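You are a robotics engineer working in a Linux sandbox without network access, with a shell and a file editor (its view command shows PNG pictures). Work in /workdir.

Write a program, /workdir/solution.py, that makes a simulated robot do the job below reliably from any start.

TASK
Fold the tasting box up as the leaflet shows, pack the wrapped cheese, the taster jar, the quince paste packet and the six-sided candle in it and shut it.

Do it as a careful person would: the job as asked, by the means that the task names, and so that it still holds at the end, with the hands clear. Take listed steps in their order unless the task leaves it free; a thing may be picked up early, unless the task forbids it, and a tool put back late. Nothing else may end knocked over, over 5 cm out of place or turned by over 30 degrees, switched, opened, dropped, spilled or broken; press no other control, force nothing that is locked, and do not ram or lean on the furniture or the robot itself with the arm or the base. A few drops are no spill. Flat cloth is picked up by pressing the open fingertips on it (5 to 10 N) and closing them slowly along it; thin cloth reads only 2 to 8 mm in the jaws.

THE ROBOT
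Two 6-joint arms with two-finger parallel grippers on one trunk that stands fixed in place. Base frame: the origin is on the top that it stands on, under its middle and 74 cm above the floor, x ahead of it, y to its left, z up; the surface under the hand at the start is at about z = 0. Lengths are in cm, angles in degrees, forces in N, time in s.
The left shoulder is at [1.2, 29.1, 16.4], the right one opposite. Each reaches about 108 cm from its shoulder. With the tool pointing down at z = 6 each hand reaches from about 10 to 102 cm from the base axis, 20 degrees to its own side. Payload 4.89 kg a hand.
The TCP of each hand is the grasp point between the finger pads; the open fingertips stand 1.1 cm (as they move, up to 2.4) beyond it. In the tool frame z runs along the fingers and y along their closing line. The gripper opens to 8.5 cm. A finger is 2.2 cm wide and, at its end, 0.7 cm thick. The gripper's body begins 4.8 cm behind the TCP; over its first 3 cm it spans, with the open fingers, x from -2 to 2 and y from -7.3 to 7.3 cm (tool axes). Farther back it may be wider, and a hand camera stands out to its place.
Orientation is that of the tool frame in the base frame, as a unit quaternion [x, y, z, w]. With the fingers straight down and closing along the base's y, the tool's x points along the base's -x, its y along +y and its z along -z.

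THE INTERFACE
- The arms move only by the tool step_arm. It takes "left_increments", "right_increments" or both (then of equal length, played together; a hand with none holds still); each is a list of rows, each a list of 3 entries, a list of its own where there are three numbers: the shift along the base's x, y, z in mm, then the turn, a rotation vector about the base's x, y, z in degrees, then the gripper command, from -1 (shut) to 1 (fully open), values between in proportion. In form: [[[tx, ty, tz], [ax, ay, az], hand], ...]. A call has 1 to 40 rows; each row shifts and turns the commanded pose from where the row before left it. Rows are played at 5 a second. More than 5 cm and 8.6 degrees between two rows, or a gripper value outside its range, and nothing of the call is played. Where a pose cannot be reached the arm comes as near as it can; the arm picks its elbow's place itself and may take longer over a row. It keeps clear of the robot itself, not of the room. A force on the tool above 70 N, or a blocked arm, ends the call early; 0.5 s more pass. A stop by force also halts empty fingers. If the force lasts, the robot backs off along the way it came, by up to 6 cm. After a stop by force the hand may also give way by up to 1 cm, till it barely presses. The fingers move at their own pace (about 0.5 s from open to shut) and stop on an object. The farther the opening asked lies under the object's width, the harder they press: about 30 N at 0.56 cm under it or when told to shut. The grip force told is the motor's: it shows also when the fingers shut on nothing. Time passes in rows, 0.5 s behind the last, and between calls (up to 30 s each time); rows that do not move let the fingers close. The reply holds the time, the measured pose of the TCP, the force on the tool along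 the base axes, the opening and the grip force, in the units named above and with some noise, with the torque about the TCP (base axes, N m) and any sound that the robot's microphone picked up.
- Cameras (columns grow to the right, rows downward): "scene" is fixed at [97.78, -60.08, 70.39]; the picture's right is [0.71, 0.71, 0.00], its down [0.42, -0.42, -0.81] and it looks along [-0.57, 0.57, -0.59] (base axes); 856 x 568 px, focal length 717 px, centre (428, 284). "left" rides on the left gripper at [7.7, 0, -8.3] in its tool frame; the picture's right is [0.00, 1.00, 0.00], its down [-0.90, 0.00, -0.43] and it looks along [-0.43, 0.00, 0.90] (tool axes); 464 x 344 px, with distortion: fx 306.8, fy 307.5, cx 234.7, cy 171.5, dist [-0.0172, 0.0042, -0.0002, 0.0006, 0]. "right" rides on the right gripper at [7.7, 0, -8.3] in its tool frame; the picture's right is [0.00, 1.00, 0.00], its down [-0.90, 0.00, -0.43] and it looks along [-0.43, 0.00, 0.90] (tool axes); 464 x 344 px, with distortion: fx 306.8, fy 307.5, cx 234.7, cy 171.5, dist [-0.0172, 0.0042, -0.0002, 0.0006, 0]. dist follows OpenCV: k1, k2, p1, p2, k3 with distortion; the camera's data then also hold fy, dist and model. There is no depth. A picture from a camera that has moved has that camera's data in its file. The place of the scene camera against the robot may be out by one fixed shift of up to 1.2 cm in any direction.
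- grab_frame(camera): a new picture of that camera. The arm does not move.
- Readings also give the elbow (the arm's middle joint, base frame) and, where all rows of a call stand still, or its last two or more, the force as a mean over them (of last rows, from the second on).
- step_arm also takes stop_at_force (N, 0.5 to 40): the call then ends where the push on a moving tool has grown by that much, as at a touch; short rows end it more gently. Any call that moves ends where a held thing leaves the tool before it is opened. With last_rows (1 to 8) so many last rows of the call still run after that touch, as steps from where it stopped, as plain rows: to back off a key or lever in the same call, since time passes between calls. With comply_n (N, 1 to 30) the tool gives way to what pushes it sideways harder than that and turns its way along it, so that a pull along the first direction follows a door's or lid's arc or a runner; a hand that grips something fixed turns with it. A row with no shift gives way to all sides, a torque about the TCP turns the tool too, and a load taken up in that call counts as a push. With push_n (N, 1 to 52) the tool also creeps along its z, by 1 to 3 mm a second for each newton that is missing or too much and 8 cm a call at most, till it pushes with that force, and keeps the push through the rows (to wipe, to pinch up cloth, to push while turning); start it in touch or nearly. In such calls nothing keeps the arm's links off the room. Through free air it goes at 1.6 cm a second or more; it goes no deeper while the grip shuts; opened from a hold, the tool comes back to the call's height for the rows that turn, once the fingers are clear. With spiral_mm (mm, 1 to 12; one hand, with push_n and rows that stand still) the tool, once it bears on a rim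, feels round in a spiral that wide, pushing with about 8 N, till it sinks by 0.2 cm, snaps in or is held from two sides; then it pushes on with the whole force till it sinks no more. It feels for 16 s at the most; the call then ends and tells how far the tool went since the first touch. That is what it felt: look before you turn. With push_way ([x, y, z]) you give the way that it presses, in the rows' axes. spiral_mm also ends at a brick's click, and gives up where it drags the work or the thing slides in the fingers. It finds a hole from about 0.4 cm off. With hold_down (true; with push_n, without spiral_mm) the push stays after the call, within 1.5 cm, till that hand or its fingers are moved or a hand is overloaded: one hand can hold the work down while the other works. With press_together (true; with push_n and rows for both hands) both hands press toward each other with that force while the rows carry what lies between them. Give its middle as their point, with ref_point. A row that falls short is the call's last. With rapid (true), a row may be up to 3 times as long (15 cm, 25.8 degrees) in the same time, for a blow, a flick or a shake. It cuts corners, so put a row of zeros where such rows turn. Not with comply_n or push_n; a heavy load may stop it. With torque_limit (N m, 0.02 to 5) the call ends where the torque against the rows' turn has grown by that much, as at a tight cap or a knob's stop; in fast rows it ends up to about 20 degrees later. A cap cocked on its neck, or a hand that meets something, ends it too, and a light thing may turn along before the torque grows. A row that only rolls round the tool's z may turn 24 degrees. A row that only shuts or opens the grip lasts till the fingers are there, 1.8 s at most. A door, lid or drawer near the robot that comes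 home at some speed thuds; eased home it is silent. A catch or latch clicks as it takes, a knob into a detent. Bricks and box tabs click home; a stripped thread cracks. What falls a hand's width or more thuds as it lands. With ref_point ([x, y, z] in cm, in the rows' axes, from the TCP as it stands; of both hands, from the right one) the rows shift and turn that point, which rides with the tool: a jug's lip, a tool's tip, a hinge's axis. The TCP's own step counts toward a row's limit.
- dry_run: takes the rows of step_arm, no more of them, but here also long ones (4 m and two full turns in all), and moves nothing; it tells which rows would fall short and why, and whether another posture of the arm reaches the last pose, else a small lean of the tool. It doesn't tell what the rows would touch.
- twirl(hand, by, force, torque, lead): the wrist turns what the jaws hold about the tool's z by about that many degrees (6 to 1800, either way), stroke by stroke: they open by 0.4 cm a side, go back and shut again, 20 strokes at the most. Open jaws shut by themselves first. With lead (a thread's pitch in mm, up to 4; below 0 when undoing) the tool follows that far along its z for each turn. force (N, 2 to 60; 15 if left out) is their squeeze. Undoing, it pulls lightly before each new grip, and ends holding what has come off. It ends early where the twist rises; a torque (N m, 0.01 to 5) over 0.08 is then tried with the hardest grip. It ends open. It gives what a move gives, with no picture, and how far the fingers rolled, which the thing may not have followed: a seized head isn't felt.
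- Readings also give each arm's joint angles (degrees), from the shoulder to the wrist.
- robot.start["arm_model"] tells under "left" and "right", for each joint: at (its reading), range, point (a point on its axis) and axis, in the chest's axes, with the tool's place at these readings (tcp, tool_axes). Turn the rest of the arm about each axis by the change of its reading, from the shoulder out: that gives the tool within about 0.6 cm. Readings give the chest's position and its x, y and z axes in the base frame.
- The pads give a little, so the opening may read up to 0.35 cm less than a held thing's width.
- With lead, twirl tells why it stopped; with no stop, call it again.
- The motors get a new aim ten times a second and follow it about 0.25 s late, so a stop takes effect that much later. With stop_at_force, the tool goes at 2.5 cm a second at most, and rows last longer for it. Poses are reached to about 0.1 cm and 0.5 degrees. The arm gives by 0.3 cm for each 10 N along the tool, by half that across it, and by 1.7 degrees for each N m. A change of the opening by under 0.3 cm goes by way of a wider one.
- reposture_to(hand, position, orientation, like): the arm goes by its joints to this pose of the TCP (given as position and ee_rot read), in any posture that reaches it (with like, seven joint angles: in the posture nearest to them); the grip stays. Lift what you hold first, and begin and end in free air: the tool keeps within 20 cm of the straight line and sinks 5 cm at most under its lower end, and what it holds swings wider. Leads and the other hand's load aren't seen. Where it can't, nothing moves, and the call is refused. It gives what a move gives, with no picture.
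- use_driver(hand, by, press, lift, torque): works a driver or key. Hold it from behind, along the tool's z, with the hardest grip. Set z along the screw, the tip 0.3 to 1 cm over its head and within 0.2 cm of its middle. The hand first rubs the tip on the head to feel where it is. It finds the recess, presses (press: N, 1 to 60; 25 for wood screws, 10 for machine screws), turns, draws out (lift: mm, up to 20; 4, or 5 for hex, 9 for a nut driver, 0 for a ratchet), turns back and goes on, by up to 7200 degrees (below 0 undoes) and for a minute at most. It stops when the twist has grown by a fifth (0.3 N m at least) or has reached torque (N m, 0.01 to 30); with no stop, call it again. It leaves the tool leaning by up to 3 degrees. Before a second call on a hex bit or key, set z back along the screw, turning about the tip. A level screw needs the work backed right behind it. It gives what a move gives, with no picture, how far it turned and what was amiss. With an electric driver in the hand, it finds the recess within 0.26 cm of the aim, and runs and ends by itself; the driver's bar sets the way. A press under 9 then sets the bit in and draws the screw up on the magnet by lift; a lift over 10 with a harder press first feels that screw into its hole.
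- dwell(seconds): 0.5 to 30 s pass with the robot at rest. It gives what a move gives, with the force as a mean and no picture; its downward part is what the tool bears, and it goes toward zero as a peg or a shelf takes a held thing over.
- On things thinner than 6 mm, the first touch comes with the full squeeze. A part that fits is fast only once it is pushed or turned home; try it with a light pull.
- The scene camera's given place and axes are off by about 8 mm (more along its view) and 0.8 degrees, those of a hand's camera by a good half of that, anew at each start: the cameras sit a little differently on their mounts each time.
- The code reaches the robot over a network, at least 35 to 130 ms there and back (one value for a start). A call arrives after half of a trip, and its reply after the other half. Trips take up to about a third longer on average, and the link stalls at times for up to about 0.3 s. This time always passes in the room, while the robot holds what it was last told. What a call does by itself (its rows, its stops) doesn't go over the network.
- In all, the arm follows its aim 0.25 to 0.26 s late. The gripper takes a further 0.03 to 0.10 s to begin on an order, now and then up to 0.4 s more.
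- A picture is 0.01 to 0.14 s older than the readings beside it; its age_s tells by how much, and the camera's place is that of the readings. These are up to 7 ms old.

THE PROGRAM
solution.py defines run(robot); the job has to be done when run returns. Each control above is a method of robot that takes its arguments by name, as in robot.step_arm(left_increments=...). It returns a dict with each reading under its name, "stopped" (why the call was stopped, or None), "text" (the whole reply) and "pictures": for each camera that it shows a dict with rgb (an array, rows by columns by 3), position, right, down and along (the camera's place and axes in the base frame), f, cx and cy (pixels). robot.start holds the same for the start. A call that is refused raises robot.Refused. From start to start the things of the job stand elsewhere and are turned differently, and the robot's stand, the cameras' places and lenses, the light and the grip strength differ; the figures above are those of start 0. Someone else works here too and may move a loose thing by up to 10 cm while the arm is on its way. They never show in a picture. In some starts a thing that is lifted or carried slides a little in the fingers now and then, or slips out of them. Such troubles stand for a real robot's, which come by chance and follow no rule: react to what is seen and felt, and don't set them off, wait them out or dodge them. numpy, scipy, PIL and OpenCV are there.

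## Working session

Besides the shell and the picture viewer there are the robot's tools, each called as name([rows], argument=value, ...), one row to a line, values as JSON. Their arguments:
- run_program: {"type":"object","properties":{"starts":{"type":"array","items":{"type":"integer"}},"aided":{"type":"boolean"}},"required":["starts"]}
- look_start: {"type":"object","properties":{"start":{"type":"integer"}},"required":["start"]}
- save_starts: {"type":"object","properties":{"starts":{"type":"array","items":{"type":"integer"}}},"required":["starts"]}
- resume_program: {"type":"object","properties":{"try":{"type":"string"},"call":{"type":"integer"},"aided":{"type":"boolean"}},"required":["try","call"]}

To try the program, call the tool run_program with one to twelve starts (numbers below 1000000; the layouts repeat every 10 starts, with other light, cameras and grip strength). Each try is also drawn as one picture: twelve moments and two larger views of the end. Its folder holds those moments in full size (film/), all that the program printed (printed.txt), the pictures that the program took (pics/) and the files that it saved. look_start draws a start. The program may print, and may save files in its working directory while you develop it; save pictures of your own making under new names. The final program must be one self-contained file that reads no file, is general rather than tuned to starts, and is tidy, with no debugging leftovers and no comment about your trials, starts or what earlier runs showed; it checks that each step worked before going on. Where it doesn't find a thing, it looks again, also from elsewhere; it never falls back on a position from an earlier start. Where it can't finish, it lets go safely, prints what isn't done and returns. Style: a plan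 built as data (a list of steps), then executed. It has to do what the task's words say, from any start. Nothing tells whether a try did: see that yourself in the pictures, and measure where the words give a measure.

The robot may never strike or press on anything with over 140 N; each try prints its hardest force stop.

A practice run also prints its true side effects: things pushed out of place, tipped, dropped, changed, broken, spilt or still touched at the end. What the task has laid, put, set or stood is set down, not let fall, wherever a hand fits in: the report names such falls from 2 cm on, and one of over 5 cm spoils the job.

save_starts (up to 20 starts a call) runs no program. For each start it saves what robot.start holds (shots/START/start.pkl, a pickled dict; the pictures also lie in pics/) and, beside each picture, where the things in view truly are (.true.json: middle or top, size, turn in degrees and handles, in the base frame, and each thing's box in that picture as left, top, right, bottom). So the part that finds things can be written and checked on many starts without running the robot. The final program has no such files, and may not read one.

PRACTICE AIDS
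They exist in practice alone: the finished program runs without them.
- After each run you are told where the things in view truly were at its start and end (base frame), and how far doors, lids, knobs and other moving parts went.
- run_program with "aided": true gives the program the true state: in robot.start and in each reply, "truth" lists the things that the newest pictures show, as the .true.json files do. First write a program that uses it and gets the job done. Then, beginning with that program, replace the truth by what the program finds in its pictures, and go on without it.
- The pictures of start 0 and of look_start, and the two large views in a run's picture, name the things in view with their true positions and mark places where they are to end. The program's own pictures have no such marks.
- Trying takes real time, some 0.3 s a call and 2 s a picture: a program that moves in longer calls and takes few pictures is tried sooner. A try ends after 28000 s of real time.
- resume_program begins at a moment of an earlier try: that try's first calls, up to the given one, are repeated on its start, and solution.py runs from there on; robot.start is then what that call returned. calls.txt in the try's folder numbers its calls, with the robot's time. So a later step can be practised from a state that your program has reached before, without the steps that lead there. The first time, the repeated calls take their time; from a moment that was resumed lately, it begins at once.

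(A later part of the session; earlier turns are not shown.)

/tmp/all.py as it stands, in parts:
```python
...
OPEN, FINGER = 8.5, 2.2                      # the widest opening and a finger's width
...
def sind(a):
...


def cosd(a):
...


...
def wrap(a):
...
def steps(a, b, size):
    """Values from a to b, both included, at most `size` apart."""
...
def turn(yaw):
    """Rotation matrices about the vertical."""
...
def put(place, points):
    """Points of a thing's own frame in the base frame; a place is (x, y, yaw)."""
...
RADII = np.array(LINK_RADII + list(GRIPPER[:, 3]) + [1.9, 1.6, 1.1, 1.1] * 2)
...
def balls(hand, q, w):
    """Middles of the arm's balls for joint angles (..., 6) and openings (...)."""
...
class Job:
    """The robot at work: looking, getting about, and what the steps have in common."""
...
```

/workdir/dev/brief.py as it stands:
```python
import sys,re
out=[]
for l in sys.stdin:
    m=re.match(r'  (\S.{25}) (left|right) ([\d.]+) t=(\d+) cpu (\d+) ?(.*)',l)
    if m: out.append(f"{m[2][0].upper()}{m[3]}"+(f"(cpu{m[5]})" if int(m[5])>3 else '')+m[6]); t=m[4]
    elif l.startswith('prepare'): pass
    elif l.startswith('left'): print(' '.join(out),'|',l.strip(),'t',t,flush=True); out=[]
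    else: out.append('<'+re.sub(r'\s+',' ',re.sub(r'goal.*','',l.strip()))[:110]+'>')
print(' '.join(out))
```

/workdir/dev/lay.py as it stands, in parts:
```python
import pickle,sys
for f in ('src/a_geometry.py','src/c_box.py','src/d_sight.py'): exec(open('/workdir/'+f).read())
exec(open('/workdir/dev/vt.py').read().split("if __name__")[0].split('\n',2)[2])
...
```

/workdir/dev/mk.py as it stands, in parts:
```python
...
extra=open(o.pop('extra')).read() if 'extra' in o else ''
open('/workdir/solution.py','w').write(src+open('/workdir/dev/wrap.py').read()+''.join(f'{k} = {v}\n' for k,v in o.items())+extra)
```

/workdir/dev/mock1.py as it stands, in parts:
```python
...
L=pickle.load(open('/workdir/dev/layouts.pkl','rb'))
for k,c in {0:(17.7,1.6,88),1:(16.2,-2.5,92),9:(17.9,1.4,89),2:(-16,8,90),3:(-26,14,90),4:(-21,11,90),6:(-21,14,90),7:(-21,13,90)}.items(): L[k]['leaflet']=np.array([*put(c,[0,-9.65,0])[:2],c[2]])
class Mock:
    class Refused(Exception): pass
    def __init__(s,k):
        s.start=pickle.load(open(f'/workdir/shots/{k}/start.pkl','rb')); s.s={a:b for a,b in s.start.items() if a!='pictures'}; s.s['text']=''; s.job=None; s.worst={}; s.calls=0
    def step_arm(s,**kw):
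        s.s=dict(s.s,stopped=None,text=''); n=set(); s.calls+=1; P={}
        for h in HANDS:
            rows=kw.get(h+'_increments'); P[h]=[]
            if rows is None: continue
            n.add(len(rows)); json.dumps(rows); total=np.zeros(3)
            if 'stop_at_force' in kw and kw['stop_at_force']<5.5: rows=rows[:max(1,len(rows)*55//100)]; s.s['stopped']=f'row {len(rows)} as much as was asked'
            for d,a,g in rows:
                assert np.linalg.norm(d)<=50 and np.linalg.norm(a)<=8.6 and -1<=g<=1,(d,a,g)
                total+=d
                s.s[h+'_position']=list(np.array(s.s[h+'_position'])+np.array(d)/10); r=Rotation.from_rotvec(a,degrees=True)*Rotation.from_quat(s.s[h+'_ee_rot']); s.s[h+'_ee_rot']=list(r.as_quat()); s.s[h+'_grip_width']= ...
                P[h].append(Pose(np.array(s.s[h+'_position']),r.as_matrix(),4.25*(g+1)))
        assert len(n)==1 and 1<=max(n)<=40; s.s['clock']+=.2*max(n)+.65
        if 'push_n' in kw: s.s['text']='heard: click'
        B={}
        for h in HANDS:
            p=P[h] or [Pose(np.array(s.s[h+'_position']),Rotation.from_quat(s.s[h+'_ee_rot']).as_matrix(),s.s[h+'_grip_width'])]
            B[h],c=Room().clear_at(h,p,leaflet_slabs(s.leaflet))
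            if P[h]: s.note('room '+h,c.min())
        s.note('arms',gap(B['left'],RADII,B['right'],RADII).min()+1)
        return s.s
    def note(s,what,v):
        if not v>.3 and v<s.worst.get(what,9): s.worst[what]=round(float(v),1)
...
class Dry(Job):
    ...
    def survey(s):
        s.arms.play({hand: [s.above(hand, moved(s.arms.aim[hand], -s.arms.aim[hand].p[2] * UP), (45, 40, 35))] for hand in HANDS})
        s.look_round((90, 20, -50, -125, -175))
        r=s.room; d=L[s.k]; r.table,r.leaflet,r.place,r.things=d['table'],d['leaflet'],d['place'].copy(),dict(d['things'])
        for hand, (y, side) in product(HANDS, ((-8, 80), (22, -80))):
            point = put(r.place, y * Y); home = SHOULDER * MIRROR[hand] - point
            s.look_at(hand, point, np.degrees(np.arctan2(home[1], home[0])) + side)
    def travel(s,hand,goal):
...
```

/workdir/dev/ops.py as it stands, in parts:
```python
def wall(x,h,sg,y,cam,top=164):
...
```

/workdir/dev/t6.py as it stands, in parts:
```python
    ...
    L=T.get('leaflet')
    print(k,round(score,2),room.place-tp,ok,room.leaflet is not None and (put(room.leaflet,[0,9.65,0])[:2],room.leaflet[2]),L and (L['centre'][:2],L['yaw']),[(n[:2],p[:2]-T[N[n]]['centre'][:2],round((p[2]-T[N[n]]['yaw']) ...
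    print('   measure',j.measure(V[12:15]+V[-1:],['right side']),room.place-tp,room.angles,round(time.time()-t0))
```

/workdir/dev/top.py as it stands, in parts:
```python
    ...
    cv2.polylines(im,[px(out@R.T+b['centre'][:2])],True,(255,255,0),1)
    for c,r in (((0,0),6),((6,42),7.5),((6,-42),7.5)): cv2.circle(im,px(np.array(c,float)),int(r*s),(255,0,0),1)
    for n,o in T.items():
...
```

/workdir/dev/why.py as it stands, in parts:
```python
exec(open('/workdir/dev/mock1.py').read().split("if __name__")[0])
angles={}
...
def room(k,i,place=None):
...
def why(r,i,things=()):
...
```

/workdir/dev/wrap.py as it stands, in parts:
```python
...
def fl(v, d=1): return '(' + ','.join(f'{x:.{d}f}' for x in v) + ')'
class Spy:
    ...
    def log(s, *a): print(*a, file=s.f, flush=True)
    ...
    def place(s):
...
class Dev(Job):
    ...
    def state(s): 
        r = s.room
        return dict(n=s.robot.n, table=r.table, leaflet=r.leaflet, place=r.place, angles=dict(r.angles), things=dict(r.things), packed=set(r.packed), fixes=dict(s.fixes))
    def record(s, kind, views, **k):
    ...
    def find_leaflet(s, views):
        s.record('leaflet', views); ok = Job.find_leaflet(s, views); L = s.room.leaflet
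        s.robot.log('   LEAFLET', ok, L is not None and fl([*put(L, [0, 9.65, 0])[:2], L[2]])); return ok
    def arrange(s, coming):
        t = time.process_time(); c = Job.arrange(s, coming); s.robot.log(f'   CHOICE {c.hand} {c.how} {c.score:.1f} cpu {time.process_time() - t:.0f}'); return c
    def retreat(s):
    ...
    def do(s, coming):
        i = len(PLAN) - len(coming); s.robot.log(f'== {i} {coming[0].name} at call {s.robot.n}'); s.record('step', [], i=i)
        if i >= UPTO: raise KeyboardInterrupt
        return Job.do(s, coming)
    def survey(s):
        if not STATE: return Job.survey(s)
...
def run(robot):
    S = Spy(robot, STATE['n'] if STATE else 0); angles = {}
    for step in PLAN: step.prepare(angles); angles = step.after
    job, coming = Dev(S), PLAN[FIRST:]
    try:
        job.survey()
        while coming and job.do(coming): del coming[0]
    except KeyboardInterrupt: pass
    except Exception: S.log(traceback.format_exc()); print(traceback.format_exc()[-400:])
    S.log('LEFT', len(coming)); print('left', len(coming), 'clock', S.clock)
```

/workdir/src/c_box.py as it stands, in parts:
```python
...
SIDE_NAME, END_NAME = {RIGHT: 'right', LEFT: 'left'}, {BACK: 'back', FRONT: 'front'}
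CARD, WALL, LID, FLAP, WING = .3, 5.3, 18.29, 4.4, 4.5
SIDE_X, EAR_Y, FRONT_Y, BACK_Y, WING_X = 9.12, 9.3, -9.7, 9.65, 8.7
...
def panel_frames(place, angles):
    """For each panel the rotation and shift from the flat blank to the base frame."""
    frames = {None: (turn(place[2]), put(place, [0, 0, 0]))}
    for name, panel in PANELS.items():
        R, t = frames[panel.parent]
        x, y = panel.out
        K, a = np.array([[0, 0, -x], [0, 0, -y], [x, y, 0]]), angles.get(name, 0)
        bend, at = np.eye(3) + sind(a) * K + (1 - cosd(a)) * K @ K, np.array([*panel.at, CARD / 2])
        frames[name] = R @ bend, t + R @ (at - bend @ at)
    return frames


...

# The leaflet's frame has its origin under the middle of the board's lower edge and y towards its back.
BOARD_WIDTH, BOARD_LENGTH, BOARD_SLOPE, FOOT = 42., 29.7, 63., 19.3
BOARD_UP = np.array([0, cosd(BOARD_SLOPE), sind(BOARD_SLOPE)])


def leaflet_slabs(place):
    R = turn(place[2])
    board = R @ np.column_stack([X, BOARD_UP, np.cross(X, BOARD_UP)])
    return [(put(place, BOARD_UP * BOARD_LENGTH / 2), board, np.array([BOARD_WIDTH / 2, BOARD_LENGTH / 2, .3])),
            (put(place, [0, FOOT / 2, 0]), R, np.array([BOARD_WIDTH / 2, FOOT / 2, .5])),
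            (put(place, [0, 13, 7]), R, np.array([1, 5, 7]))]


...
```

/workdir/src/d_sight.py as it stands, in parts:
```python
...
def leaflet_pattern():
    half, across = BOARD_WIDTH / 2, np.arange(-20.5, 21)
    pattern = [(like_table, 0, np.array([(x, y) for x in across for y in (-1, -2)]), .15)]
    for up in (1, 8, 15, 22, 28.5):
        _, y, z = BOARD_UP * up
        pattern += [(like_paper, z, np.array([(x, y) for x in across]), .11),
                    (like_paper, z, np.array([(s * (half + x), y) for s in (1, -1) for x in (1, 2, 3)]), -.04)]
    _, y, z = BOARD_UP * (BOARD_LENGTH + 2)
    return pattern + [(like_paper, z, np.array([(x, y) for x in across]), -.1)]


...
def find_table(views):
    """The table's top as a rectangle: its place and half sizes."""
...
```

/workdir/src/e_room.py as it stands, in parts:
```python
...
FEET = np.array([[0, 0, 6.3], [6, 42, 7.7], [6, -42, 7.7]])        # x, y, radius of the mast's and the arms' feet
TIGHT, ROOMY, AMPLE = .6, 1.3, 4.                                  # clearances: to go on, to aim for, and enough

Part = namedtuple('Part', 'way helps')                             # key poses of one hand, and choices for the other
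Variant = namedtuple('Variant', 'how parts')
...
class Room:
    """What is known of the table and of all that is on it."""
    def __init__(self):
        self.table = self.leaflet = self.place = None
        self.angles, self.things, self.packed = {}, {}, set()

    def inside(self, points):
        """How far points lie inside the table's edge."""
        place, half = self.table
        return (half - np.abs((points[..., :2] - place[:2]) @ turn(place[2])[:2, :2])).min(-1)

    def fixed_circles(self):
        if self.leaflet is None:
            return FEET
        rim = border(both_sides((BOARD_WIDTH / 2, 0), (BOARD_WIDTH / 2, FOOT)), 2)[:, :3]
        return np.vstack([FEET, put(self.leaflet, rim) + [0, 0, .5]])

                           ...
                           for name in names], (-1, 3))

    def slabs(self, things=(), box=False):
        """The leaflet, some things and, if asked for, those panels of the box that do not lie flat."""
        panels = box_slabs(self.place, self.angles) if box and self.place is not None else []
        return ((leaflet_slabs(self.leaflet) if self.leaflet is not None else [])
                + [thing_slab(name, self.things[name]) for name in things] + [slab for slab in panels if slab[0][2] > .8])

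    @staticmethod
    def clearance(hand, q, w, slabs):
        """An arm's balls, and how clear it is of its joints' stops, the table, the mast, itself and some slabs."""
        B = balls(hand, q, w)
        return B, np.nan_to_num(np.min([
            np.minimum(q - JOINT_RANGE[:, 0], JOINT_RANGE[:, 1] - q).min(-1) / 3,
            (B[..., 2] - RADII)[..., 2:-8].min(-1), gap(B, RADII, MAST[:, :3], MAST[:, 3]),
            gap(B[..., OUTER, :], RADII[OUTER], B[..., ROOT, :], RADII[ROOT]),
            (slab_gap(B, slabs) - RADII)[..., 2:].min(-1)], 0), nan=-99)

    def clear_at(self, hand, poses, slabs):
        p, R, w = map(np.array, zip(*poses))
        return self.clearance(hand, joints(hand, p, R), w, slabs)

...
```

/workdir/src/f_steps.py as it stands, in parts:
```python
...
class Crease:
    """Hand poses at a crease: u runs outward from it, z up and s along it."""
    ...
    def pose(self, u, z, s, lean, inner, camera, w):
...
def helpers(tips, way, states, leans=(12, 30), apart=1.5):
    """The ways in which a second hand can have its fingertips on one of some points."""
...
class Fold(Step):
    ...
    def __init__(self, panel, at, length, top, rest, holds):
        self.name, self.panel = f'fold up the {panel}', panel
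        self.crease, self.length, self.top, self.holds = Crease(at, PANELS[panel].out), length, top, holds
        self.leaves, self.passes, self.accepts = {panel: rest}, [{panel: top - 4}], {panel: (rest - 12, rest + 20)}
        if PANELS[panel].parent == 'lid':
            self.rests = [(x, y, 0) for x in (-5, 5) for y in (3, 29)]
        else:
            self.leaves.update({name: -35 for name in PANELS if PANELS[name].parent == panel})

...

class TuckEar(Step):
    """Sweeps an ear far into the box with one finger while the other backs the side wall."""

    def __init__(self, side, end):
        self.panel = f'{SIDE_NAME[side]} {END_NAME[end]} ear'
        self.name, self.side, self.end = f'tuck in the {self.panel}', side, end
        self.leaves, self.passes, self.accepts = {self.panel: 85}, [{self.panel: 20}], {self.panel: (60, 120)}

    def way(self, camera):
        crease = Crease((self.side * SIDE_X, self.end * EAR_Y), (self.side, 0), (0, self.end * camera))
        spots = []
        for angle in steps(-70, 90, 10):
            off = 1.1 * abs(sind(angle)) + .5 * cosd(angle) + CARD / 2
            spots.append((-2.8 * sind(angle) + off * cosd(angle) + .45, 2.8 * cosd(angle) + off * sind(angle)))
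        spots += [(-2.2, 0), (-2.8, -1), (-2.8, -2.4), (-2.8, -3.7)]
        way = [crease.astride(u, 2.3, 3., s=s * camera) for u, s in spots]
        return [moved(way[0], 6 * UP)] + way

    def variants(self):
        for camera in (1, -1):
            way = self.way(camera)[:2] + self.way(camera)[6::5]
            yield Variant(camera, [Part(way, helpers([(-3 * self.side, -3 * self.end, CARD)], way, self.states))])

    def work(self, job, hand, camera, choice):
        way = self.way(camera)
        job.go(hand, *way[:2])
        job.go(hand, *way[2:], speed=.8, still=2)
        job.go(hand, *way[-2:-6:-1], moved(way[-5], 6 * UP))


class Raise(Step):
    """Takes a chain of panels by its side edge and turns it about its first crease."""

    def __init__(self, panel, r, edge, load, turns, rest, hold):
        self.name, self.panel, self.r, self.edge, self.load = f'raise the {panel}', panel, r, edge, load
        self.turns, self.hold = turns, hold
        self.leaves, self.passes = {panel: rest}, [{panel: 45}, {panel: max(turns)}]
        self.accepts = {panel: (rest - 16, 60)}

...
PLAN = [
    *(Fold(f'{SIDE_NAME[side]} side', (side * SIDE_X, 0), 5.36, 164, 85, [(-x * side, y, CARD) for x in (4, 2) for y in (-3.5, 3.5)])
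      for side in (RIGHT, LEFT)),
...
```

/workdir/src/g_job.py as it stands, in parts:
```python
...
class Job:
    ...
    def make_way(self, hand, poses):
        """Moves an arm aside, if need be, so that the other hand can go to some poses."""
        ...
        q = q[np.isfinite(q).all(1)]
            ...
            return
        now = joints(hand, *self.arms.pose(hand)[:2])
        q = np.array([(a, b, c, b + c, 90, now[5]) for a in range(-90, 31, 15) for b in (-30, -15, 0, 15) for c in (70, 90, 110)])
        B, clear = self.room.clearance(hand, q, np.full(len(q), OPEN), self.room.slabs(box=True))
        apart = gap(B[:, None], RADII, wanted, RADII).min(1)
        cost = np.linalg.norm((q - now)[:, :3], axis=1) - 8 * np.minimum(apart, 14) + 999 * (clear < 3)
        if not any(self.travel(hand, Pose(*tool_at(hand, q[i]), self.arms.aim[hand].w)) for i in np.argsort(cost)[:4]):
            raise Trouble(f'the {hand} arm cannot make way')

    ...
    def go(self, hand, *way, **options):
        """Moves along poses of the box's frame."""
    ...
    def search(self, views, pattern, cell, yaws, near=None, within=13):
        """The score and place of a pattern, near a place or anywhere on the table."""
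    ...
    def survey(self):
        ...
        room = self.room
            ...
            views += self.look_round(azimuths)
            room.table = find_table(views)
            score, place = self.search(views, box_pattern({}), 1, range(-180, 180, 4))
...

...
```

View /workdir/v/a.png

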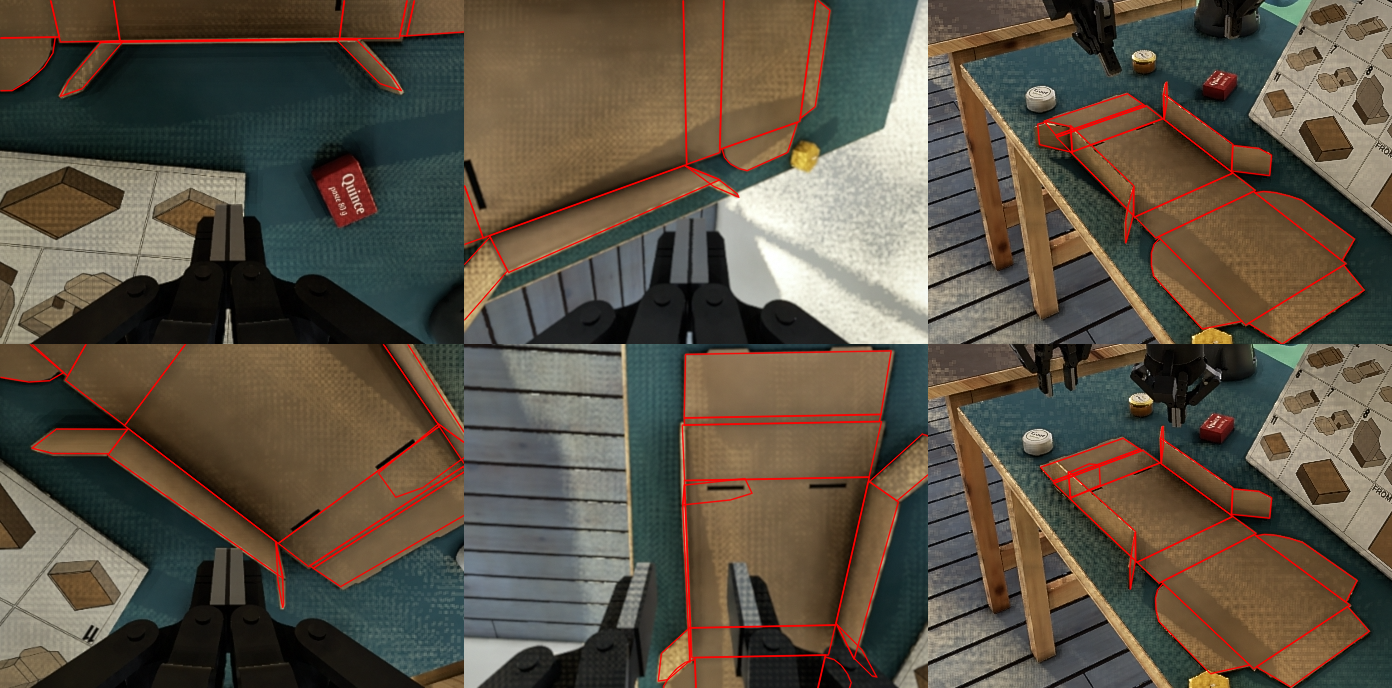

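```bash
cd /workdir && python3 - <<'E'
import re
def sub(f,a,b,n=1):
    s=open(f).read(); assert s.count(a)>=1,(f,a); open(f,'w').write(s.replace(a,b) if n==0 else s.replace(a,b,n))
f='src/f_steps.py'
s=open(f).read(); a=s.index('class TuckEar'); b=s.index('class Raise')
s=s[:a]+'''class TuckEar(Step):
    """Sweeps an ear far into the box, low down, so that its soft side wall does not give way."""

    def __init__(self, side, end):
        self.panel = f'{SIDE_NAME[side]} {END_NAME[end]} ear'
        self.name, self.side, self.end = f'tuck in the {self.panel}', side, end
        self.crease = Crease((side * SIDE_X, end * EAR_Y), (side, 0), (0, end))
        self.leaves, self.passes, self.accepts = {self.panel: 85}, [{self.panel: 20}], {self.panel: (60, 120)}

    def behind(self, angle, camera, up=0.):
        off = FINGER / 2 * abs(cosd(angle)) + .7 * abs(sind(angle)) + CARD / 2
        u, s = off * cosd(angle) - 4.3 * sind(angle), off * sind(angle) + 4.3 * cosd(angle)
        return self.crease.pose(u, 1.3 + up, s, np.interp(angle, [45, 135], [14, -8]), 0, camera * self.crease.out, 0.)

    def variants(self):
        for camera in (1, -1):
            way = [self.behind(-65, camera, 7)] + [self.behind(angle, camera) for angle in (-65, 0, 80, 152)]
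            yield Variant(camera, [Part(way, helpers([(-3 * self.side, -3 * self.end, CARD)], way, self.states))])

    def work(self, job, hand, camera, choice):
        job.go(hand, self.behind(-65, camera, 7), self.behind(-65, camera))
        job.go(hand, *(self.behind(angle, camera) for angle in steps(-55, 152, 8)), still=3)
        job.go(hand, *(self.behind(angle, camera) for angle in steps(140, 65, 15)), self.behind(65, camera, 7))


'''+s[b:]
s=s.replace("5.36, 164, 85,","5.36, 162, 90,").replace("self.leaves.update({name: -35","self.leaves.update({name: -40")
open(f,'w').write(s)
f='src/c_box.py'
sub(f,"# The leaflet's frame has its origin under the middle of the board's lower edge and y towards its back.","# The leaflet's frame has its origin under the middle of its foot and y towards its back.")
sub(f,"BOARD_UP = np.array([0, cosd(BOARD_SLOPE), sind(BOARD_SLOPE)])\n","BOARD_EDGE, BOARD_UP = -FOOT / 2 * Y, np.array([0, cosd(BOARD_SLOPE), sind(BOARD_SLOPE)])\n")
sub(f,"put(place, BOARD_UP * BOARD_LENGTH / 2)","put(place, BOARD_EDGE + BOARD_UP * BOARD_LENGTH / 2)")
sub(f,"put(place, [0, FOOT / 2, 0])","put(place, [0, 0, 0])")
sub(f,"put(place, [0, 13, 7])","put(place, [0, 3.4, 7])")
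f='src/d_sight.py'
sub(f,"np.array([(x, y) for x in across for y in (-1, -2)])","np.array([(x, BOARD_EDGE[1] - y) for x in across for y in (1, 2)])")
sub(f,"_, y, z = BOARD_UP * up","_, y, z = BOARD_EDGE + BOARD_UP * up")
sub(f,"_, y, z = BOARD_UP * (BOARD_LENGTH + 2)","_, y, z = BOARD_EDGE + BOARD_UP * (BOARD_LENGTH + 2)")
f='src/e_room.py'
sub(f,"(BOARD_WIDTH / 2, 0), (BOARD_WIDTH / 2, FOOT))","(BOARD_WIDTH / 2, -FOOT / 2), (BOARD_WIDTH / 2, FOOT / 2))")
sub(f,"""    @staticmethod
    def clearance(hand, q, w, slabs):
        \"\"\"An arm's balls, and how clear it is of its joints' stops, the table, the mast, itself and some slabs.\"\"\"
        B = balls(hand, q, w)
        return B, np.nan_to_num(np.min([
""","""    def clearance(self, hand, q, w, slabs):
        \"\"\"An arm's balls, and how clear it is of its joints' stops, the table, the fence, the mast, itself and some slabs.\"\"\"
        B = balls(hand, q, w)
        return B, np.nan_to_num(np.min([
            (np.minimum(B[..., 1] - self.fence[0], self.fence[1] - B[..., 1]) - RADII).min(-1),
""")
sub(f,"        self.table = self.leaflet = self.place = None\n","        self.table = self.leaflet = self.place = None\n        self.fence = -FENCE, FENCE\n")
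sub(f,"    def inside(self, points):",'''    def set_table(self, place, half):
        """The arms may reach a little beyond the table's ends; farther out there may be a wall."""
        self.table, ends = (place, half), place[1] + (np.abs(turn(place[2])[1, :2]) @ half + 11) * np.array([-1, 1])
        self.fence = min(ends[0], -FENCE), max(ends[1], FENCE)

    def inside(self, points):''')
sub(f,"TIGHT, ROOMY","FENCE = 67.                                                        # the arms need this much room to each side\nTIGHT, ROOMY")
f='src/g_job.py'
sub(f,"room.table = find_table(views)","room.set_table(*find_table(views))")
sub(f,"999 * (clear < 3)\n        if not any","999 * ((clear < 3) | (B[:, -1, 2] < 22))\n        if not any")
sub(f,"for b in (-30, -15, 0, 15) for c in (70, 90, 110)","for b in (-45, -30, -15, 0, 15) for c in (70, 90, 110, 125)")
sub('dev/mock1.py',"np.array([*put(c,[0,-9.65,0])[:2],c[2]])","np.array(c,float)")
sub('dev/mock1.py',"class Mock:","for k in (5,8): L[k]['leaflet']=np.array([*put(L[k]['leaflet'],[0,9.65,0])[:2],L[k]['leaflet'][2]])\nL[6]['leaflet']=np.array([-17.4,9.3,95])\nclass Mock:")
sub('dev/mock1.py',"B[h],c=Room().clear_at","r=Room(); r.fence=(-99,99); B[h],c=r.clear_at")
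sub('dev/mock1.py',"r.table,r.leaflet,r.place,r.things=d['table'],d['leaflet'],d['place'].copy(),dict(d['things'])","r.set_table(*d['table']); r.leaflet,r.place,r.things=d['leaflet'],d['place'].copy(),dict(d['things'])")
sub('dev/why.py',"r.table,r.leaflet,r.place,r.things=d['table'],d['leaflet']","r.set_table(*d['table']); r.leaflet,r.place,r.things=d['leaflet']")
sub('dev/wrap.py',"fl([*put(L, [0, 9.65, 0])[:2], L[2]])","fl(L)")
sub('dev/wrap.py',"table=r.table,","table=r.table, fence=r.fence,")
sub('dev/t6.py',"(put(room.leaflet,[0,9.65,0])[:2],room.leaflet[2])","(room.leaflet,round(j.search(views,leaflet_pattern(),.5,[room.leaflet[2]],room.leaflet,3)[0],2))")
sub('dev/t6.py',"    print('   measure'","    0 and print('   measure'")
E
python3 dev/t6.py 2 3 4 > /tmp/a.txt 2>&1 & python3 dev/t6.py 6 7 8 > /tmp/b.txt 2>&1; wait; cat /tmp/a.txt /tmp/b.txt | sed 's/array//g; s/np.float64//g; s/np.True_/T/g; s/np.False_/F/g' | cut -c1-120;  (timeout 900 python3 dev/mock1.py 5 0 9 1 | python3 dev/brief.py > /tmp/m1.txt 2>&1 &  timeout 900 python3 dev/mock1.py 4 6 7 | python3 dev/brief.py > /tmp/m2.txt 2>&1; wait; cat /tmp/m1.txt /tmp/m2.txt)
```

```text
2 0.88 [-0.1  0.   0.1] [T, T, T, T, T] (([-16.2,   5.8,  89. ]), (0.48)) None [('ca', ([0. , 0.1]), 6), ('ch', ([0.1, 0
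3 0.88 [-0.1  0.1 -0.4] [T, T, T, T, T] (([-22.3,  11.1,  96. ]), (0.41)) None [('ca', ([ 0.2, -0.1]), 0), ('ch', ([-0.1
4 0.87 [-0.2  0.1 -0. ] [T, T, T, T, T] (([-20.2,  16.8,  87. ]), (0.43)) None [('ca', ([ 0. , -0.7]), 15), ('ch', ([-0.
6 0.9 [-0.1  0.  -0.1] [T, T, T, T, T] (([-18.2,   8.4,  94. ]), (0.39)) None [('ca', ([ 0.1, -0.8]), 5), ('ch', ([-0., 
7 0.9 [-0.1  0.1 -0.2] [T, T, T, T, T] (([-20.7,  12.8,  92. ]), (0.46)) None [('ca', ([ 0.2, -0.6]), 54), ('ch', ([-0.1
8 0.81 [-0.1  0.1 -0.2] [T, T, T, T, T] (([ 40.2,   3.6, 274. ]), (0.66)) ([39.9, 3.7], -87.0) [('ca', ([0.5, 0. ]), 7),
<== 5> <survey 73 {}> R4.0 L3.4 R4.0 R4.0 R4.0 R3.6 <stroke [48.5 -5.1 3.4] -> [ 40.5 -5.1 -11.6] > L2.3 <stroke [ 40.5 -5.1 -11.6] -> [ 50.5 -14.1 -4.1] > L2.5(cpu5) L4.0 R4.0 L3.9 R3.0 R4.0 L4.0 L4.0 <park candle [ 61.3 30.1 149. ] -> [ 40. 32. 180.]> L4.0 R2.9 <stroke [ 50.5 -14.1 -4.1] -> [ 50.5 -14.1 25.9] > L2.7(cpu17) <stroke [ 50.5 -14.1 25.9] -> [ 46.5 -23.1 -4.1] > L1.0(cpu11) | left 0 calls 334 t 923
<== 0> <survey 76 {}> R3.2 L4.0 R3.7 <stroke [ 50.6 -12.3 -15. ] -> [48.6 -9.3 7.5] > R2.2(cpu4) R3.9 R2.4 <stroke [48.6 -9.3 7.5] -> [ 42.6 2.7 -52.5] > R2.2 L4.0 L1.7 <park jar [ 40.3 -36.4 -117. ] -> [32. 60. 0.]> <stroke [ 42.6 2.7 -52.5] -> [ 44.6 -27.3 -7.5] > R2.4 L3.1 L4.0 R4.0 R4.0 L4.0 L4.0 L4.0 L2.4 <stroke [ 44.6 -27.3 -7.5] -> [ 42.6 -30.3 -7.5] > L1.5(cpu8) | left 0 calls 330 t 917
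<== 9> <survey 77 {}> R3.2 L3.7 R4.0 R1.5 R3.7 <stroke [ 48.8 -20.9 -7.7] -> [ 44.8 -20.9 -7.7] > R2.4(cpu4) <stroke [ 44.8 -20.9 -7.7] -> [ 44.8 -11.9 -67.7] > R2.4 L4.0 R2.2 <stroke [ 44.8 -11.9 -67.7] -> [ 44.8 -26.9 -7.7] > R2.2 L3.3 L4.0 R4.0 R4.0 L4.0 L4.0 L4.0 L2.3 <stroke [ 44.8 -26.9 -7.7] -> [ 42.8 -32.9 -7.7] > L1.6(cpu10) | left 0 calls 316 t 840
<== 1> <survey 72 {}> <park candle [ 39.9 36.2 111. ] -> [ 36. 56. 270.]> <stroke [52.5 -8.8 4.1] -> [44.9 -3.1 4.1] > L2.1 <stroke [44.9 -3.1 4.1] -> [46.9 -3.1 4.1] > R2.7(cpu4) <stroke [46.9 -3.1 4.1] -> [ 48.9 8.9 -48.4] > R2.2 R3.4 R4.0 <stroke [ 48.9 8.9 -48.4] -> [ 44.9 8.9 -25.9] > R2.2(cpu4) L3.3 L3.3 L3.8 L3.3 <stroke [ 44.9 8.9 -25.9] -> [ 40.9 8.9 -25.9] > L2.3 L3.8 <pack the cheese: there is no way for the arms> <TROUBLE> | left 7 calls 261 t 723

<== 4> <survey 68 {}> L4.0 <park jar [ 16.9 -22.3 -96. ] -> [ 32. -40. 270.]> <stroke [21.7 0.8 25.5] -> [29.7 0.8 48. ] > L4.0 R4.0 R2.4 L4.0 L4.0 L4.0 <park cheese [ 28.5 -25.4 -63. ] -> [32. 36. 0.]> <stroke [29.7 0.8 48. ] -> [ 31.7 -17.2 3. ] > L2.2 L4.0 L4.0 L2.2 L4.0 L4.0 L4.0 L4.0 L4.0 L4.0 L4.0 <stroke [ 31.7 -17.2 3. ] -> [ 25.7 -8.2 -57. ] > L2.5 | left 0 calls 338 t 948
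<== 6> <survey 67 {}> L4.0 <stroke [24.5 4.2 13.8] -> [28.5 4.2 51.3] > R4.0 R4.0 R3.6 L4.0 R4.0 L3.3 <park cheese [ 32.5 -22.5 180. ] -> [ 28. 40. 270.]> <park quince paste [ 16.8 -25.2 256. ] -> [16. 68. 90.]> <stroke [28.5 4.2 51.3] -> [ 30.5 -16.8 -1.2] > L1.5 L3.5 L4.0 L3.9 L4.0 R4.0 L4.0 R4.0 R4.0 R4.0 L4.0 <stroke [ 30.5 -16.8 -1.2] -> [ 26.5 -10.8 -61.2] > L2.2 | left 0 calls 336 t 933
<== 7> <survey 71 {}> R4.0 <park quince paste [ 27.2 -20.8 234. ] -> [32. 60. 0.]> <stroke [ 21. 2.1 -19.8] -> [ 29. 2.1 -19.8] > L2.2 R4.0 <stroke [ 29. 2.1 -19.8] -> [31. 2.1 2.7] > R3.9 L4.0 R2.9 L4.0 L2.7 L2.2 R4.0 <stroke [31. 2.1 2.7] -> [29. -6.9 -4.8] > R2.1 L2.9 L4.0 <park jar [ 3.9 -17. 63. ] -> [ 28. -40. 270.]> L4.0 L4.0 L4.0 L4.0 L4.0 <stroke [29. -6.9 -4.8] -> [ 27. -3.9 -49.8] > L2.3 | left 0 calls 343 t 956
```

```bash
cd /workdir && python3 dev/mk.py TROUBLES=1 && python3 - <<'E'
s=open('/workdir/dev/wrap.py').read()
s=s.replace("        return Job.do(s, coming)\n","        s.tries = 0; return Job.do(s, coming)\n").replace("        t = time.process_time(); c = Job.arrange","        s.tries += 1\n        if s.tries > 2: raise KeyboardInterrupt\n        t = time.process_time(); c = Job.arrange").replace("print(traceback.format_exc()[-400:])","print('EXC')")
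open('/workdir/dev/wrap.py','w').write(s)
E
python3 dev/mk.py TROUBLES=1
```

```text
(no output)
```

run_program(starts=[5,6], aided=true)

```text
start 5: the program ran to its end; ended at 307 s after 172 calls; force stops 0; side effects: tasting box is still touched; picture: runs/039_start5/film.png
truly, at the start (base frame, cm): tasting box middle [48.5, -5.1, 0.2], turned 3.0 degrees; wrapped cheese middle [56.2, -30.7, 1.4], turned 122.0 degrees; tasting box inside top [48.5, -4.9, 0.3], turned 3.0 degrees; taster jar middle [33.1, -33.2, 1.6], turned -99.0 degrees; quince paste packet middle [25.3, -18.0, 1.2], turned -149.0 degrees; six-sided candle middle [61.3, 30.1, 1.3], turned 149.0 degrees; tasting box right front ear middle [61.0, -16.6, 0.2], turned to -0.0 degrees (shut 90.0, open 0.0); tasting box inner wall middle [49.6, -23.3, 0.2], turned to -0.0 degrees (shut 90.0, open 0.0); tasting box wall top middle [49.4, -20.4, 0.2], turned to -0.0 degrees (shut 90.0, open 0.0); tasting box front wall middle [49.2, -17.4, 0.2], turned to -0.0 degrees (shut 90.0, open 0.0); tasting box right lid wing middle [57.8, 20.0, 0.2], turned to 0.0 degrees (shut 90.0, open 0.0); tasting box lid middle [47.1, 19.0, 0.2], turned to 0.0 degrees (shut 90.0, open 0.0); tasting box right back ear middle [59.6, 7.8, 0.2], turned to 0.0 degrees (shut 90.0, open 0.0); tasting box back wall middle [47.8, 7.2, 0.2], turned to -0.0 degrees (shut 90.0, open 0.0); tasting box right side middle [60.3, -4.4, 0.2], turned to 0.0 degrees (shut 90.0, open 0.0); tasting box lid flap middle [46.4, 30.3, 0.2], turned to 0.0 degrees (shut 90.0, open 0.0)
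truly, at the end (base frame, cm): tasting box middle [48.3, -4.9, 0.1], turned 3.0 degrees; wrapped cheese middle [56.2, -30.7, 1.4], turned 122.0 degrees; tasting box inside top [48.3, -4.8, 0.3], turned 3.0 degrees; six-sided candle middle [61.3, 30.1, 1.3], turned 149.0 degrees; tasting box left front ear middle [42.2, -15.2, 3.1], turned to 77.5 degrees (shut 90.0, open 0.0); tasting box right side middle [57.7, -4.5, 2.8], turned to 83.1 degrees (shut 90.0, open 0.0); tasting box back wall middle [47.7, 7.4, 0.2], turned to 0.2 degrees (shut 90.0, open 0.0); tasting box left side middle [38.8, -5.4, 2.8], turned to 83.0 degrees (shut 90.0, open 0.0); tasting box right back ear middle [58.9, 7.3, 2.6], turned to -37.0 degrees (shut 90.0, open 0.0); tasting box right front ear middle [55.4, -14.5, 3.1], turned to 78.3 degrees (shut 90.0, open 0.0); tasting box left back ear middle [36.5, 6.2, 2.6], turned to -35.9 degrees (shut 90.0, open 0.0); tasting box front wall middle [48.9, -17.3, 0.4], turned to 4.7 degrees (shut 90.0, open 0.0); tasting box wall top middle [49.1, -20.2, 0.6], turned to 0.0 degrees (shut 90.0, open 0.0); tasting box inner wall middle [49.2, -23.2, 0.9], turned to 0.4 degrees (shut 90.0, open 0.0); tasting box lid middle [47.1, 19.1, 0.2], turned to -0.2 degrees (shut 90.0, open 0.0); tasting box right lid wing middle [57.8, 20.0, 0.2], turned to 0.0 degrees (shut 90.0, open 0.0)
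truly, parts that move: tasting box right front ear turns from 90 (shut) to 0 (open) degrees: -0 at the start, -77.2 to 150.3 on the way, 78.3 at the end; tasting box inner wall turns from 90 (shut) to 0 (open) degrees: -0 at the start, -0 to 1.1 on the way, 0.4 at the end; tasting box wall top turns from 90 (shut) to 0 (open) degrees: -0 at the start, -0 to 1 on the way, 0 at the end; tasting box front wall turns from 90 (shut) to 0 (open) degrees: -0 at the start, -0 to 4.7 on the way, 4.7 at the end; tasting box right lid wing turns from 90 (shut) to 0 (open) degrees: 0 at the start, 0 to 0 on the way, 0 at the end; tasting box lid turns from 90 (shut) to 0 (open) degrees: 0 at the start, -0.3 to 0 on the way, -0.2 at the end; tasting box right back ear turns from 90 (shut) to 0 (open) degrees: 0 at the start, -77.1 to 0.1 on the way, -37 at the end; tasting box back wall turns from 90 (shut) to 0 (open) degrees: -0 at the start, -0 to 0.3 on the way, 0.2 at the end
raise the front wall: the front wall slipped off the fingers
raise the front wall: the front wall slipped off the fingers
left 15 clock 306.6

start 6: the program ran to its end; ended at 188 s after 97 calls; force stops 0; side effects: none; picture: runs/039_start6/film.png
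truly, at the start (base frame, cm): tasting box middle [24.5, 4.2, 0.2], turned 14.0 degrees; wrapped cheese middle [32.5, -22.5, 1.4], turned 180.0 degrees; taster jar middle [32.4, -33.4, 1.6], turned -11.0 degrees; quince paste packet middle [16.8, -25.2, 1.2], turned 166.0 degrees; six-sided candle middle [31.4, 57.7, 1.3], turned -137.0 degrees; tasting box right side middle [35.9, 7.0, 0.2], turned to 0.0 degrees (shut 90.0, open 0.0); tasting box right back ear middle [33.0, 18.9, 0.2], turned to 0.0 degrees (shut 90.0, open 0.0)
truly, at the end (base frame, cm): tasting box middle [28.3, 4.2, 0.2], turned 51.0 degrees; wrapped cheese middle [32.5, -22.5, 1.4], turned 180.0 degrees; taster jar middle [32.4, -33.4, 1.6], turned -11.0 degrees; quince paste packet middle [16.8, -25.2, 1.2], turned 166.0 degrees; six-sided candle middle [31.4, 57.7, 1.3], turned -137.0 degrees; tasting box right side middle [34.2, 11.5, 2.8], turned to 85.8 degrees (shut 90.0, open 0.0); tasting box front wall middle [37.9, -3.5, 0.2], turned to 0.0 degrees (shut 90.0, open 0.0); tasting box right front ear middle [44.4, 5.5, 2.7], turned to -37.6 degrees (shut 90.0, open 0.0); tasting box wall top middle [40.2, -5.4, 0.2], turned to -0.0 degrees (shut 90.0, open 0.0); tasting box inner wall middle [42.5, -7.3, 0.2], turned to -0.0 degrees (shut 90.0, open 0.0); tasting box left side middle [20.9, -5.0, 0.2], turned to 0.1 degrees (shut 90.0, open 0.0); tasting box left front ear middle [30.4, -12.7, 0.2], turned to 0.1 degrees (shut 90.0, open 0.0); tasting box right back ear middle [26.3, 20.2, 2.7], turned to -37.6 degrees (shut 90.0, open 0.0); tasting box back wall middle [18.7, 12.0, 0.2], turned to -0.1 degrees (shut 90.0, open 0.0); tasting box left back ear middle [11.4,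 2.7, 0.2], turned to 0.1 degrees (shut 90.0, open 0.0); tasting box lid middle [9.5, 19.4, 0.2], turned to 0.1 degrees (shut 90.0, open 0.0)
truly, parts that move: tasting box right side turns from 90 (shut) to 0 (open) degrees: 0 at the start, 0 to 161 on the way, 85.8 at the end; tasting box right back ear turns from 90 (shut) to 0 (open) degrees: 0 at the start, -77.6 to 0 on the way, -37.6 at the end; tasting box left front ear turns from 90 (shut) to 0 (open) degrees: -0 at the start, -0 to 0.1 on the way, 0.1 at the end; tasting box left side turns from 90 (shut) to 0 (open) degrees: 0 at the start, 0 to 0.1 on the way, 0.1 at the end; tasting box front wall turns from 90 (shut) to 0 (open) degrees: -0 at the start, -0 to -0 on the way, 0 at the end; tasting box wall top turns from 90 (shut) to 0 (open) degrees: -0 at the start, -0 to -0 on the way, -0 at the end; tasting box inner wall turns from 90 (shut) to 0 (open) degrees: -0 at the start, -0 to -0 on the way, -0 at the end; tasting box left back ear turns from 90 (shut) to 0 (open) degrees: 0 at the start, 0 to 0.1 on the way, 0.1 at the end
fold up the left side: the holding hand felt no card
fold up the left side: the holding hand felt no card
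left 18 clock 187.5
```

```bash
cd /workdir; cat > dev/lg.sh <<'E'
#!/bin/bash
# lg.sh RUN fromstep [tostep]: log without the travel lines
awk -v a="$2" -v b="${3:-$2}" '/^== /{s=$2} (s>=a && s<=b)' /workdir/runs/$1/log.txt | sed 's/STOP stopped in row \([0-9]*\).*as much as was asked.*/TOUCH\1/; s/ base 0 cpu.*//; s/-0\([,)]\)/0\1/g' | grep -v -E "${X:-^[0-9]+ [0-9]+s travel.*\| *$}" | cut -c1-${W:-190}
E
chmod +x dev/lg.sh; dev/lg.sh 039_start5 0 4 | grep -v -E "hold_down|let_go|SEE" | head -60; dev/lg.sh 039_start6 0 1 | tail -42 | head -36
```

```text
2 3s survey<survey L7 tip(6.61,19.60,43.94) w8.52 F(0,0,1) R7 tip(15.61,-23.78,43.87) w8.50 F(0,-1,1) | at=(48.5,-5.1,3.0) cheese=(56.2,-30.7,1.4,122.0) jar=(33.1,-33.2,1.6,-99.0) quince pas
3 7s travel<bring L15 tip(-12.81,32.79,43.88) w8.52 F(0,0,0) | leaflet=(18.3,14.0,13.3,87.0)  
   LEAFLET True (18.3,13.8,86.0)
   THING#1 candle True err (-0.50,0.00,16.00)
   HELPED
   THING#2 cheese True err (0.10,0.00,-2.00)
   THING#3 quince paste True err (0.20,0.00,2.00)
   THING#4 jar True err (0.00,0.00,-6.00)
25 55s travel<bring L40 tip(-8.58,-10.16,32.30) w8.52 F(0,0,-1) | at=(48.5,-5.1,3.5)  
28 64s travel<bring L34 tip(4.36,31.88,31.05) w8.52 F(1,0,-1) | at=(48.5,-5.1,3.0)  
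30 67s travel<bring R13 tip(3.88,-18.25,30.93) w8.50 F(1,0,0) | at=(48.5,-5.1,3.4)  
32 72s travel<make_way L20 tip(-36.47,34.52,48.82) w8.52 F(1,0,0) | at=(48.5,-5.1,3.5)  
33 79s travel<bring R33 tip(-9.42,27.22,31.05) w8.50 F(0,0,0) | at=(48.5,-5.1,3.6)  
== 0 fold up the right side at call 34
   CHOICE right 1 4.0 cpu 0
35 88s travel<bring R40 tip(16.80,0.02,20.01) w0.00 F(0,0,0) | at=(48.5,-5.1,3.5)  
47 106s work lF(-1,2,47) R9 tip(16.33,-0.11,0.73) w0.00 F(-1,0,0) |   
48 108s touch<feel_table lF(-1,3,46) R6 tip(16.34,-0.08,0.01) w0.00 F(0,0,0) |  TOUCH6
49 109s feel_table<work lF(-1,2,46) R2 tip(16.25,-0.00,0.00) w0.00 F(0,1,1) |   
50 111s bear_on<work lF(-1,3,46) R6 tip(15.54,0.01,0.03) w0.00 F(12,1,1) |   
51 112s bear_on<work lF(-2,2,46) R4 tip(15.54,-0.01,0.02) w0.00 F(15,1,1) |   
52 115s work lF(-2,2,46) R10 tip(15.02,-0.01,2.35) w0.00 F(15,0,1) | rs=26 at=(48.5,-5.1,3.3)  
53 116s work lF(-2,2,47) R4 tip(16.24,0.03,0.00) w0.00 F(-1,0,2) | rs=7  
54 118s work lF(-2,2,46) R5 tip(15.50,0.03,0.04) w0.00 F(12,2,2) |   
55 126s work lF(-2,1,47) R40 tip(6.62,0.04,2.38) w0.00 F(8,-1,14) | rs=150 rbe=-38 rfe=-38 at=(48.5,-5.2,3.3)  
56 128s work lF(-2,2,46) R4 tip(6.26,0.05,1.64) w0.00 F(4,-2,19) | rs=161 rbe=-77 rfe=-77  
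57 132s work lF(-3,2,47) R16 tip(15.52,0.03,7.95) w0.00 F(-1,0,1) | rs=85 rbe=-37 rfe=-37  
== 1 fold up the left side at call 63
   CHOICE left -1 3.6 cpu 0
75 160s work L9 tip(-16.23,0.04,0.73) w0.00 F(0,0,0) rF(1,1,45) |   
76 162s touch<feel_table L6 tip(-16.14,-0.04,0.03) w0.00 F(0,0,-1) rF(2,1,45) |  TOUCH6
77 163s feel_table<work L2 tip(-16.22,0.01,0.02) w0.00 F(1,0,2) rF(1,1,45) |   
78 165s bear_on<work L6 tip(-15.54,-0.00,0.03) w0.00 F(-12,0,5) rF(3,1,44) |   
79 166s bear_on<work L4 tip(-15.53,-0.00,0.04) w0.00 F(-12,1,4) rF(2,0,45) |   
80 168s bear_on<work L4 tip(-15.56,-0.03,0.04) w0.00 F(-15,0,5) rF(1,1,44) | at=(48.4,-5.1,3.1)  
81 170s work L10 tip(-15.17,-0.01,1.99) w0.00 F(-16,1,1) rF(2,2,48) | ls=22 at=(48.5,-5.0,2.9)  
82 171s work L4 tip(-16.42,-0.11,0.02) w0.00 F(0,-1,2) rF(2,1,47) | ls=5  
83 173s work L5 tip(-15.51,-0.04,0.03) w0.00 F(-9,0,4) rF(2,2,48) |   
84 182s work L40 tip(-6.49,-0.07,2.04) w0.00 F(-7,3,11) rF(2,1,48) | ls=155 lbe=-56 lfe=-56 at=(48.5,-5.1,2.9)  
85 183s work L4 tip(-6.31,-0.07,1.70) w0.00 F(-5,2,13) rF(2,1,47) | ls=160 lbe=-75 lfe=-75  
86 187s work L16 tip(-15.71,-0.13,8.00) w0.00 F(0,-1,0) rF(2,1,48) | ls=86 lbe=-36 lfe=-36  
== 2 tuck in the right front ear at call 92
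   CHOICE right -1 4.0 cpu 0
104 207s work lF(-2,-1,45) R8 tip(13.53,-10.00,1.35) w0.00 F(-1,0,0) |   
105 214s work lF(-1,-1,45) R30 tip(5.93,-6.18,1.33) w0.00 F(0,-1,0) | rs=82 rfe=150  
106 216s work lF(-3,0,49) R10 tip(5.74,-12.29,8.37) w0.00 F(0,1,0) | rs=83 rfe=78  
== 3 tuck in the left front ear at call 112
   CHOICE right 1 4.0 cpu 0
124 235s work lF(-1,1,46) R8 tip(-13.49,-9.97,1.33) w0.00 F(0,0,0) |   
125 241s work lF(-2,0,46) R30 tip(-5.74,-6.14,1.31) w0.00 F(0,0,1) | ls=84 lfe=148 at=(48.3,-5.1,2.7)  
126 244s work lF(0,0,46) R10 tip(-5.79,-12.27,8.38) w0.00 F(0,0,0) | ls=83 lfe=78  
== 4 raise the front wall at call 132
   CHOICE right (-1, -1) 4.0 cpu 0
144 264s work lF(-2,-1,46) R8 tip(-10.41,-19.14,0.76) w0.00 F(1,1,0) |   
145 266s touch<feel_table lF(-3,0,47) R6 tip(-10.28,-19.21,0.00) w0.00 F(1,1,-1) |  TOUCH6
146 267s feel_table<work lF(-2,0,47) R2 tip(-10.40,-19.21,0.00) w0.00 F(0,1,0) |   
147 269s bear_on<work lF(-2,-1,46) R6 tip(-9.70,-19.23,0.01) w0.00 F(-7,1,5) |   
148 275s work lF(-2,-1,46) R31 tip(-9.52,-10.54,9.49) w0.00 F(0,1,0) | wt=1 iw=1 at=(48.3,-5.0,2.7)  
   RETREAT <run_path>.Trouble: the front wall slipped off the fingers
149 276s retreat<retreat lF(-2,-1,46) R2 tip(-9.52,-10.54,9.49) w0.00 F(0,-1,0) |   
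== 0 fold up the right side at call 33
   CHOICE left 1 4.0 cpu 0
   SEE#6 True err (-0.10,-0.06,-0.11) 
39 89s hold_down<start R4 tip(-3.97,-3.44,1.64) w0.02 F(0,-1,0) |   
40 92s touch<hold_down R13 tip(-4.07,-3.54,0.37) w0.02 F(0,0,1) | at=(24.5,4.2,13.7) TOUCH9
41 94s press<hold_down R6 tip(-4.06,-3.54,0.27) w0.02 F(-2,-3,46) |   
   SEE#7 True err (-0.01,-0.09,0.04) 
45 97s work L9 tip(16.04,-0.10,0.70) w0.00 F(0,0,0) rF(-1,-3,47) |   
46 99s touch<feel_table L6 tip(16.15,-0.06,0.01) w0.00 F(0,0,0) rF(-1,-2,47) |  TOUCH5
47 100s feel_table<work L2 tip(16.17,-0.13,-0.08) w0.00 F(0,0,1) rF(-1,-3,47) |   
48 102s bear_on<work L6 tip(15.53,-0.11,0.01) w0.00 F(9,1,1) rF(-3,-2,46) |   
49 103s bear_on<work L4 tip(15.55,-0.12,0.02) w0.00 F(16,1,2) rF(-2,-3,47) | at=(24.4,4.2,13.7)  
50 106s work L10 tip(15.07,-0.11,2.23) w0.00 F(14,2,2) rF(-3,-2,46) | rs=25 at=(24.4,4.2,13.8)  
51 107s work L4 tip(16.46,-0.13,-0.16) w0.00 F(0,0,0) rF(-3,-1,47) | rs=6  
52 109s work L5 tip(15.47,-0.15,0.03) w0.00 F(10,1,1) rF(-2,0,47) | rs=7  
53 118s work L40 tip(6.56,-0.18,2.23) w0.00 F(8,1,14) rF(-2,0,46) | rs=152 rbe=-46 rfe=-46  
54 119s work L4 tip(6.29,-0.19,1.62) w0.00 F(4,1,20) rF(-3,0,47) | rs=161 rbe=-78 rfe=-78  
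55 123s work L16 tip(15.66,-0.11,8.06) w0.00 F(0,0,0) rF(-2,0,45) | rs=86 rbe=-38 rfe=-38  
57 126s back_off<let_go R5 tip(-4.29,-3.82,5.58) w0.02 F(-1,0,1) | at=(24.4,4.1,13.7)  
   SEE#8 True err (-0.08,-0.03,0.05) 
== 1 fold up the left side at call 61
   SEE#10 True err (-0.07,-0.03,0.10) 
68 140s stroke<slide L4 tip(9.13,-0.03,3.26) w2.41 F(0,0,0) |   
69 142s pinch<stroke L5 tip(9.18,-0.05,3.25) w0.28 F(-2,1,0) | rs=90 at=(24.3,4.1,13.7)  
70 148s stroke<slide L29 tip(9.18,-0.01,3.28) w0.28 F(1,-1,0) | at=(28.3,4.2,50.8)  
71 150s stroke<slide L3 tip(9.22,-0.02,3.29) w2.39 F(0,0,0) | rs=86 at=(28.3,4.2,50.9)  
72 152s back_off<let_go L5 tip(9.17,-0.08,10.37) w2.39 F(0,0,0) |   
   SEE#11 True err (0.00,0.02,0.10) 
   CHOICE left 1 4.0 cpu 2
   SEE#12 True err (-0.06,0.08,0.23) 
82 169s hold_down<start R4 tip(4.03,-3.28,2.66) w0.02 F(-1,-1,1) |   
83 172s touch<hold_down R13 tip(4.02,-3.28,2.67) w0.02 F(0,1,0) |   
   RETREAT <run_path>.Trouble: the holding hand felt no card
84 173s retreat<retreat R2 tip(4.02,-3.28,2.67) w0.02 F(0,0,0) |   
85 175s back_off<retreat R4 tip(3.89,-7.42,7.16) w0.02 F(-1,1,0) |   
   SEE#13 True err (-0.03,0.03,0.20) 
```

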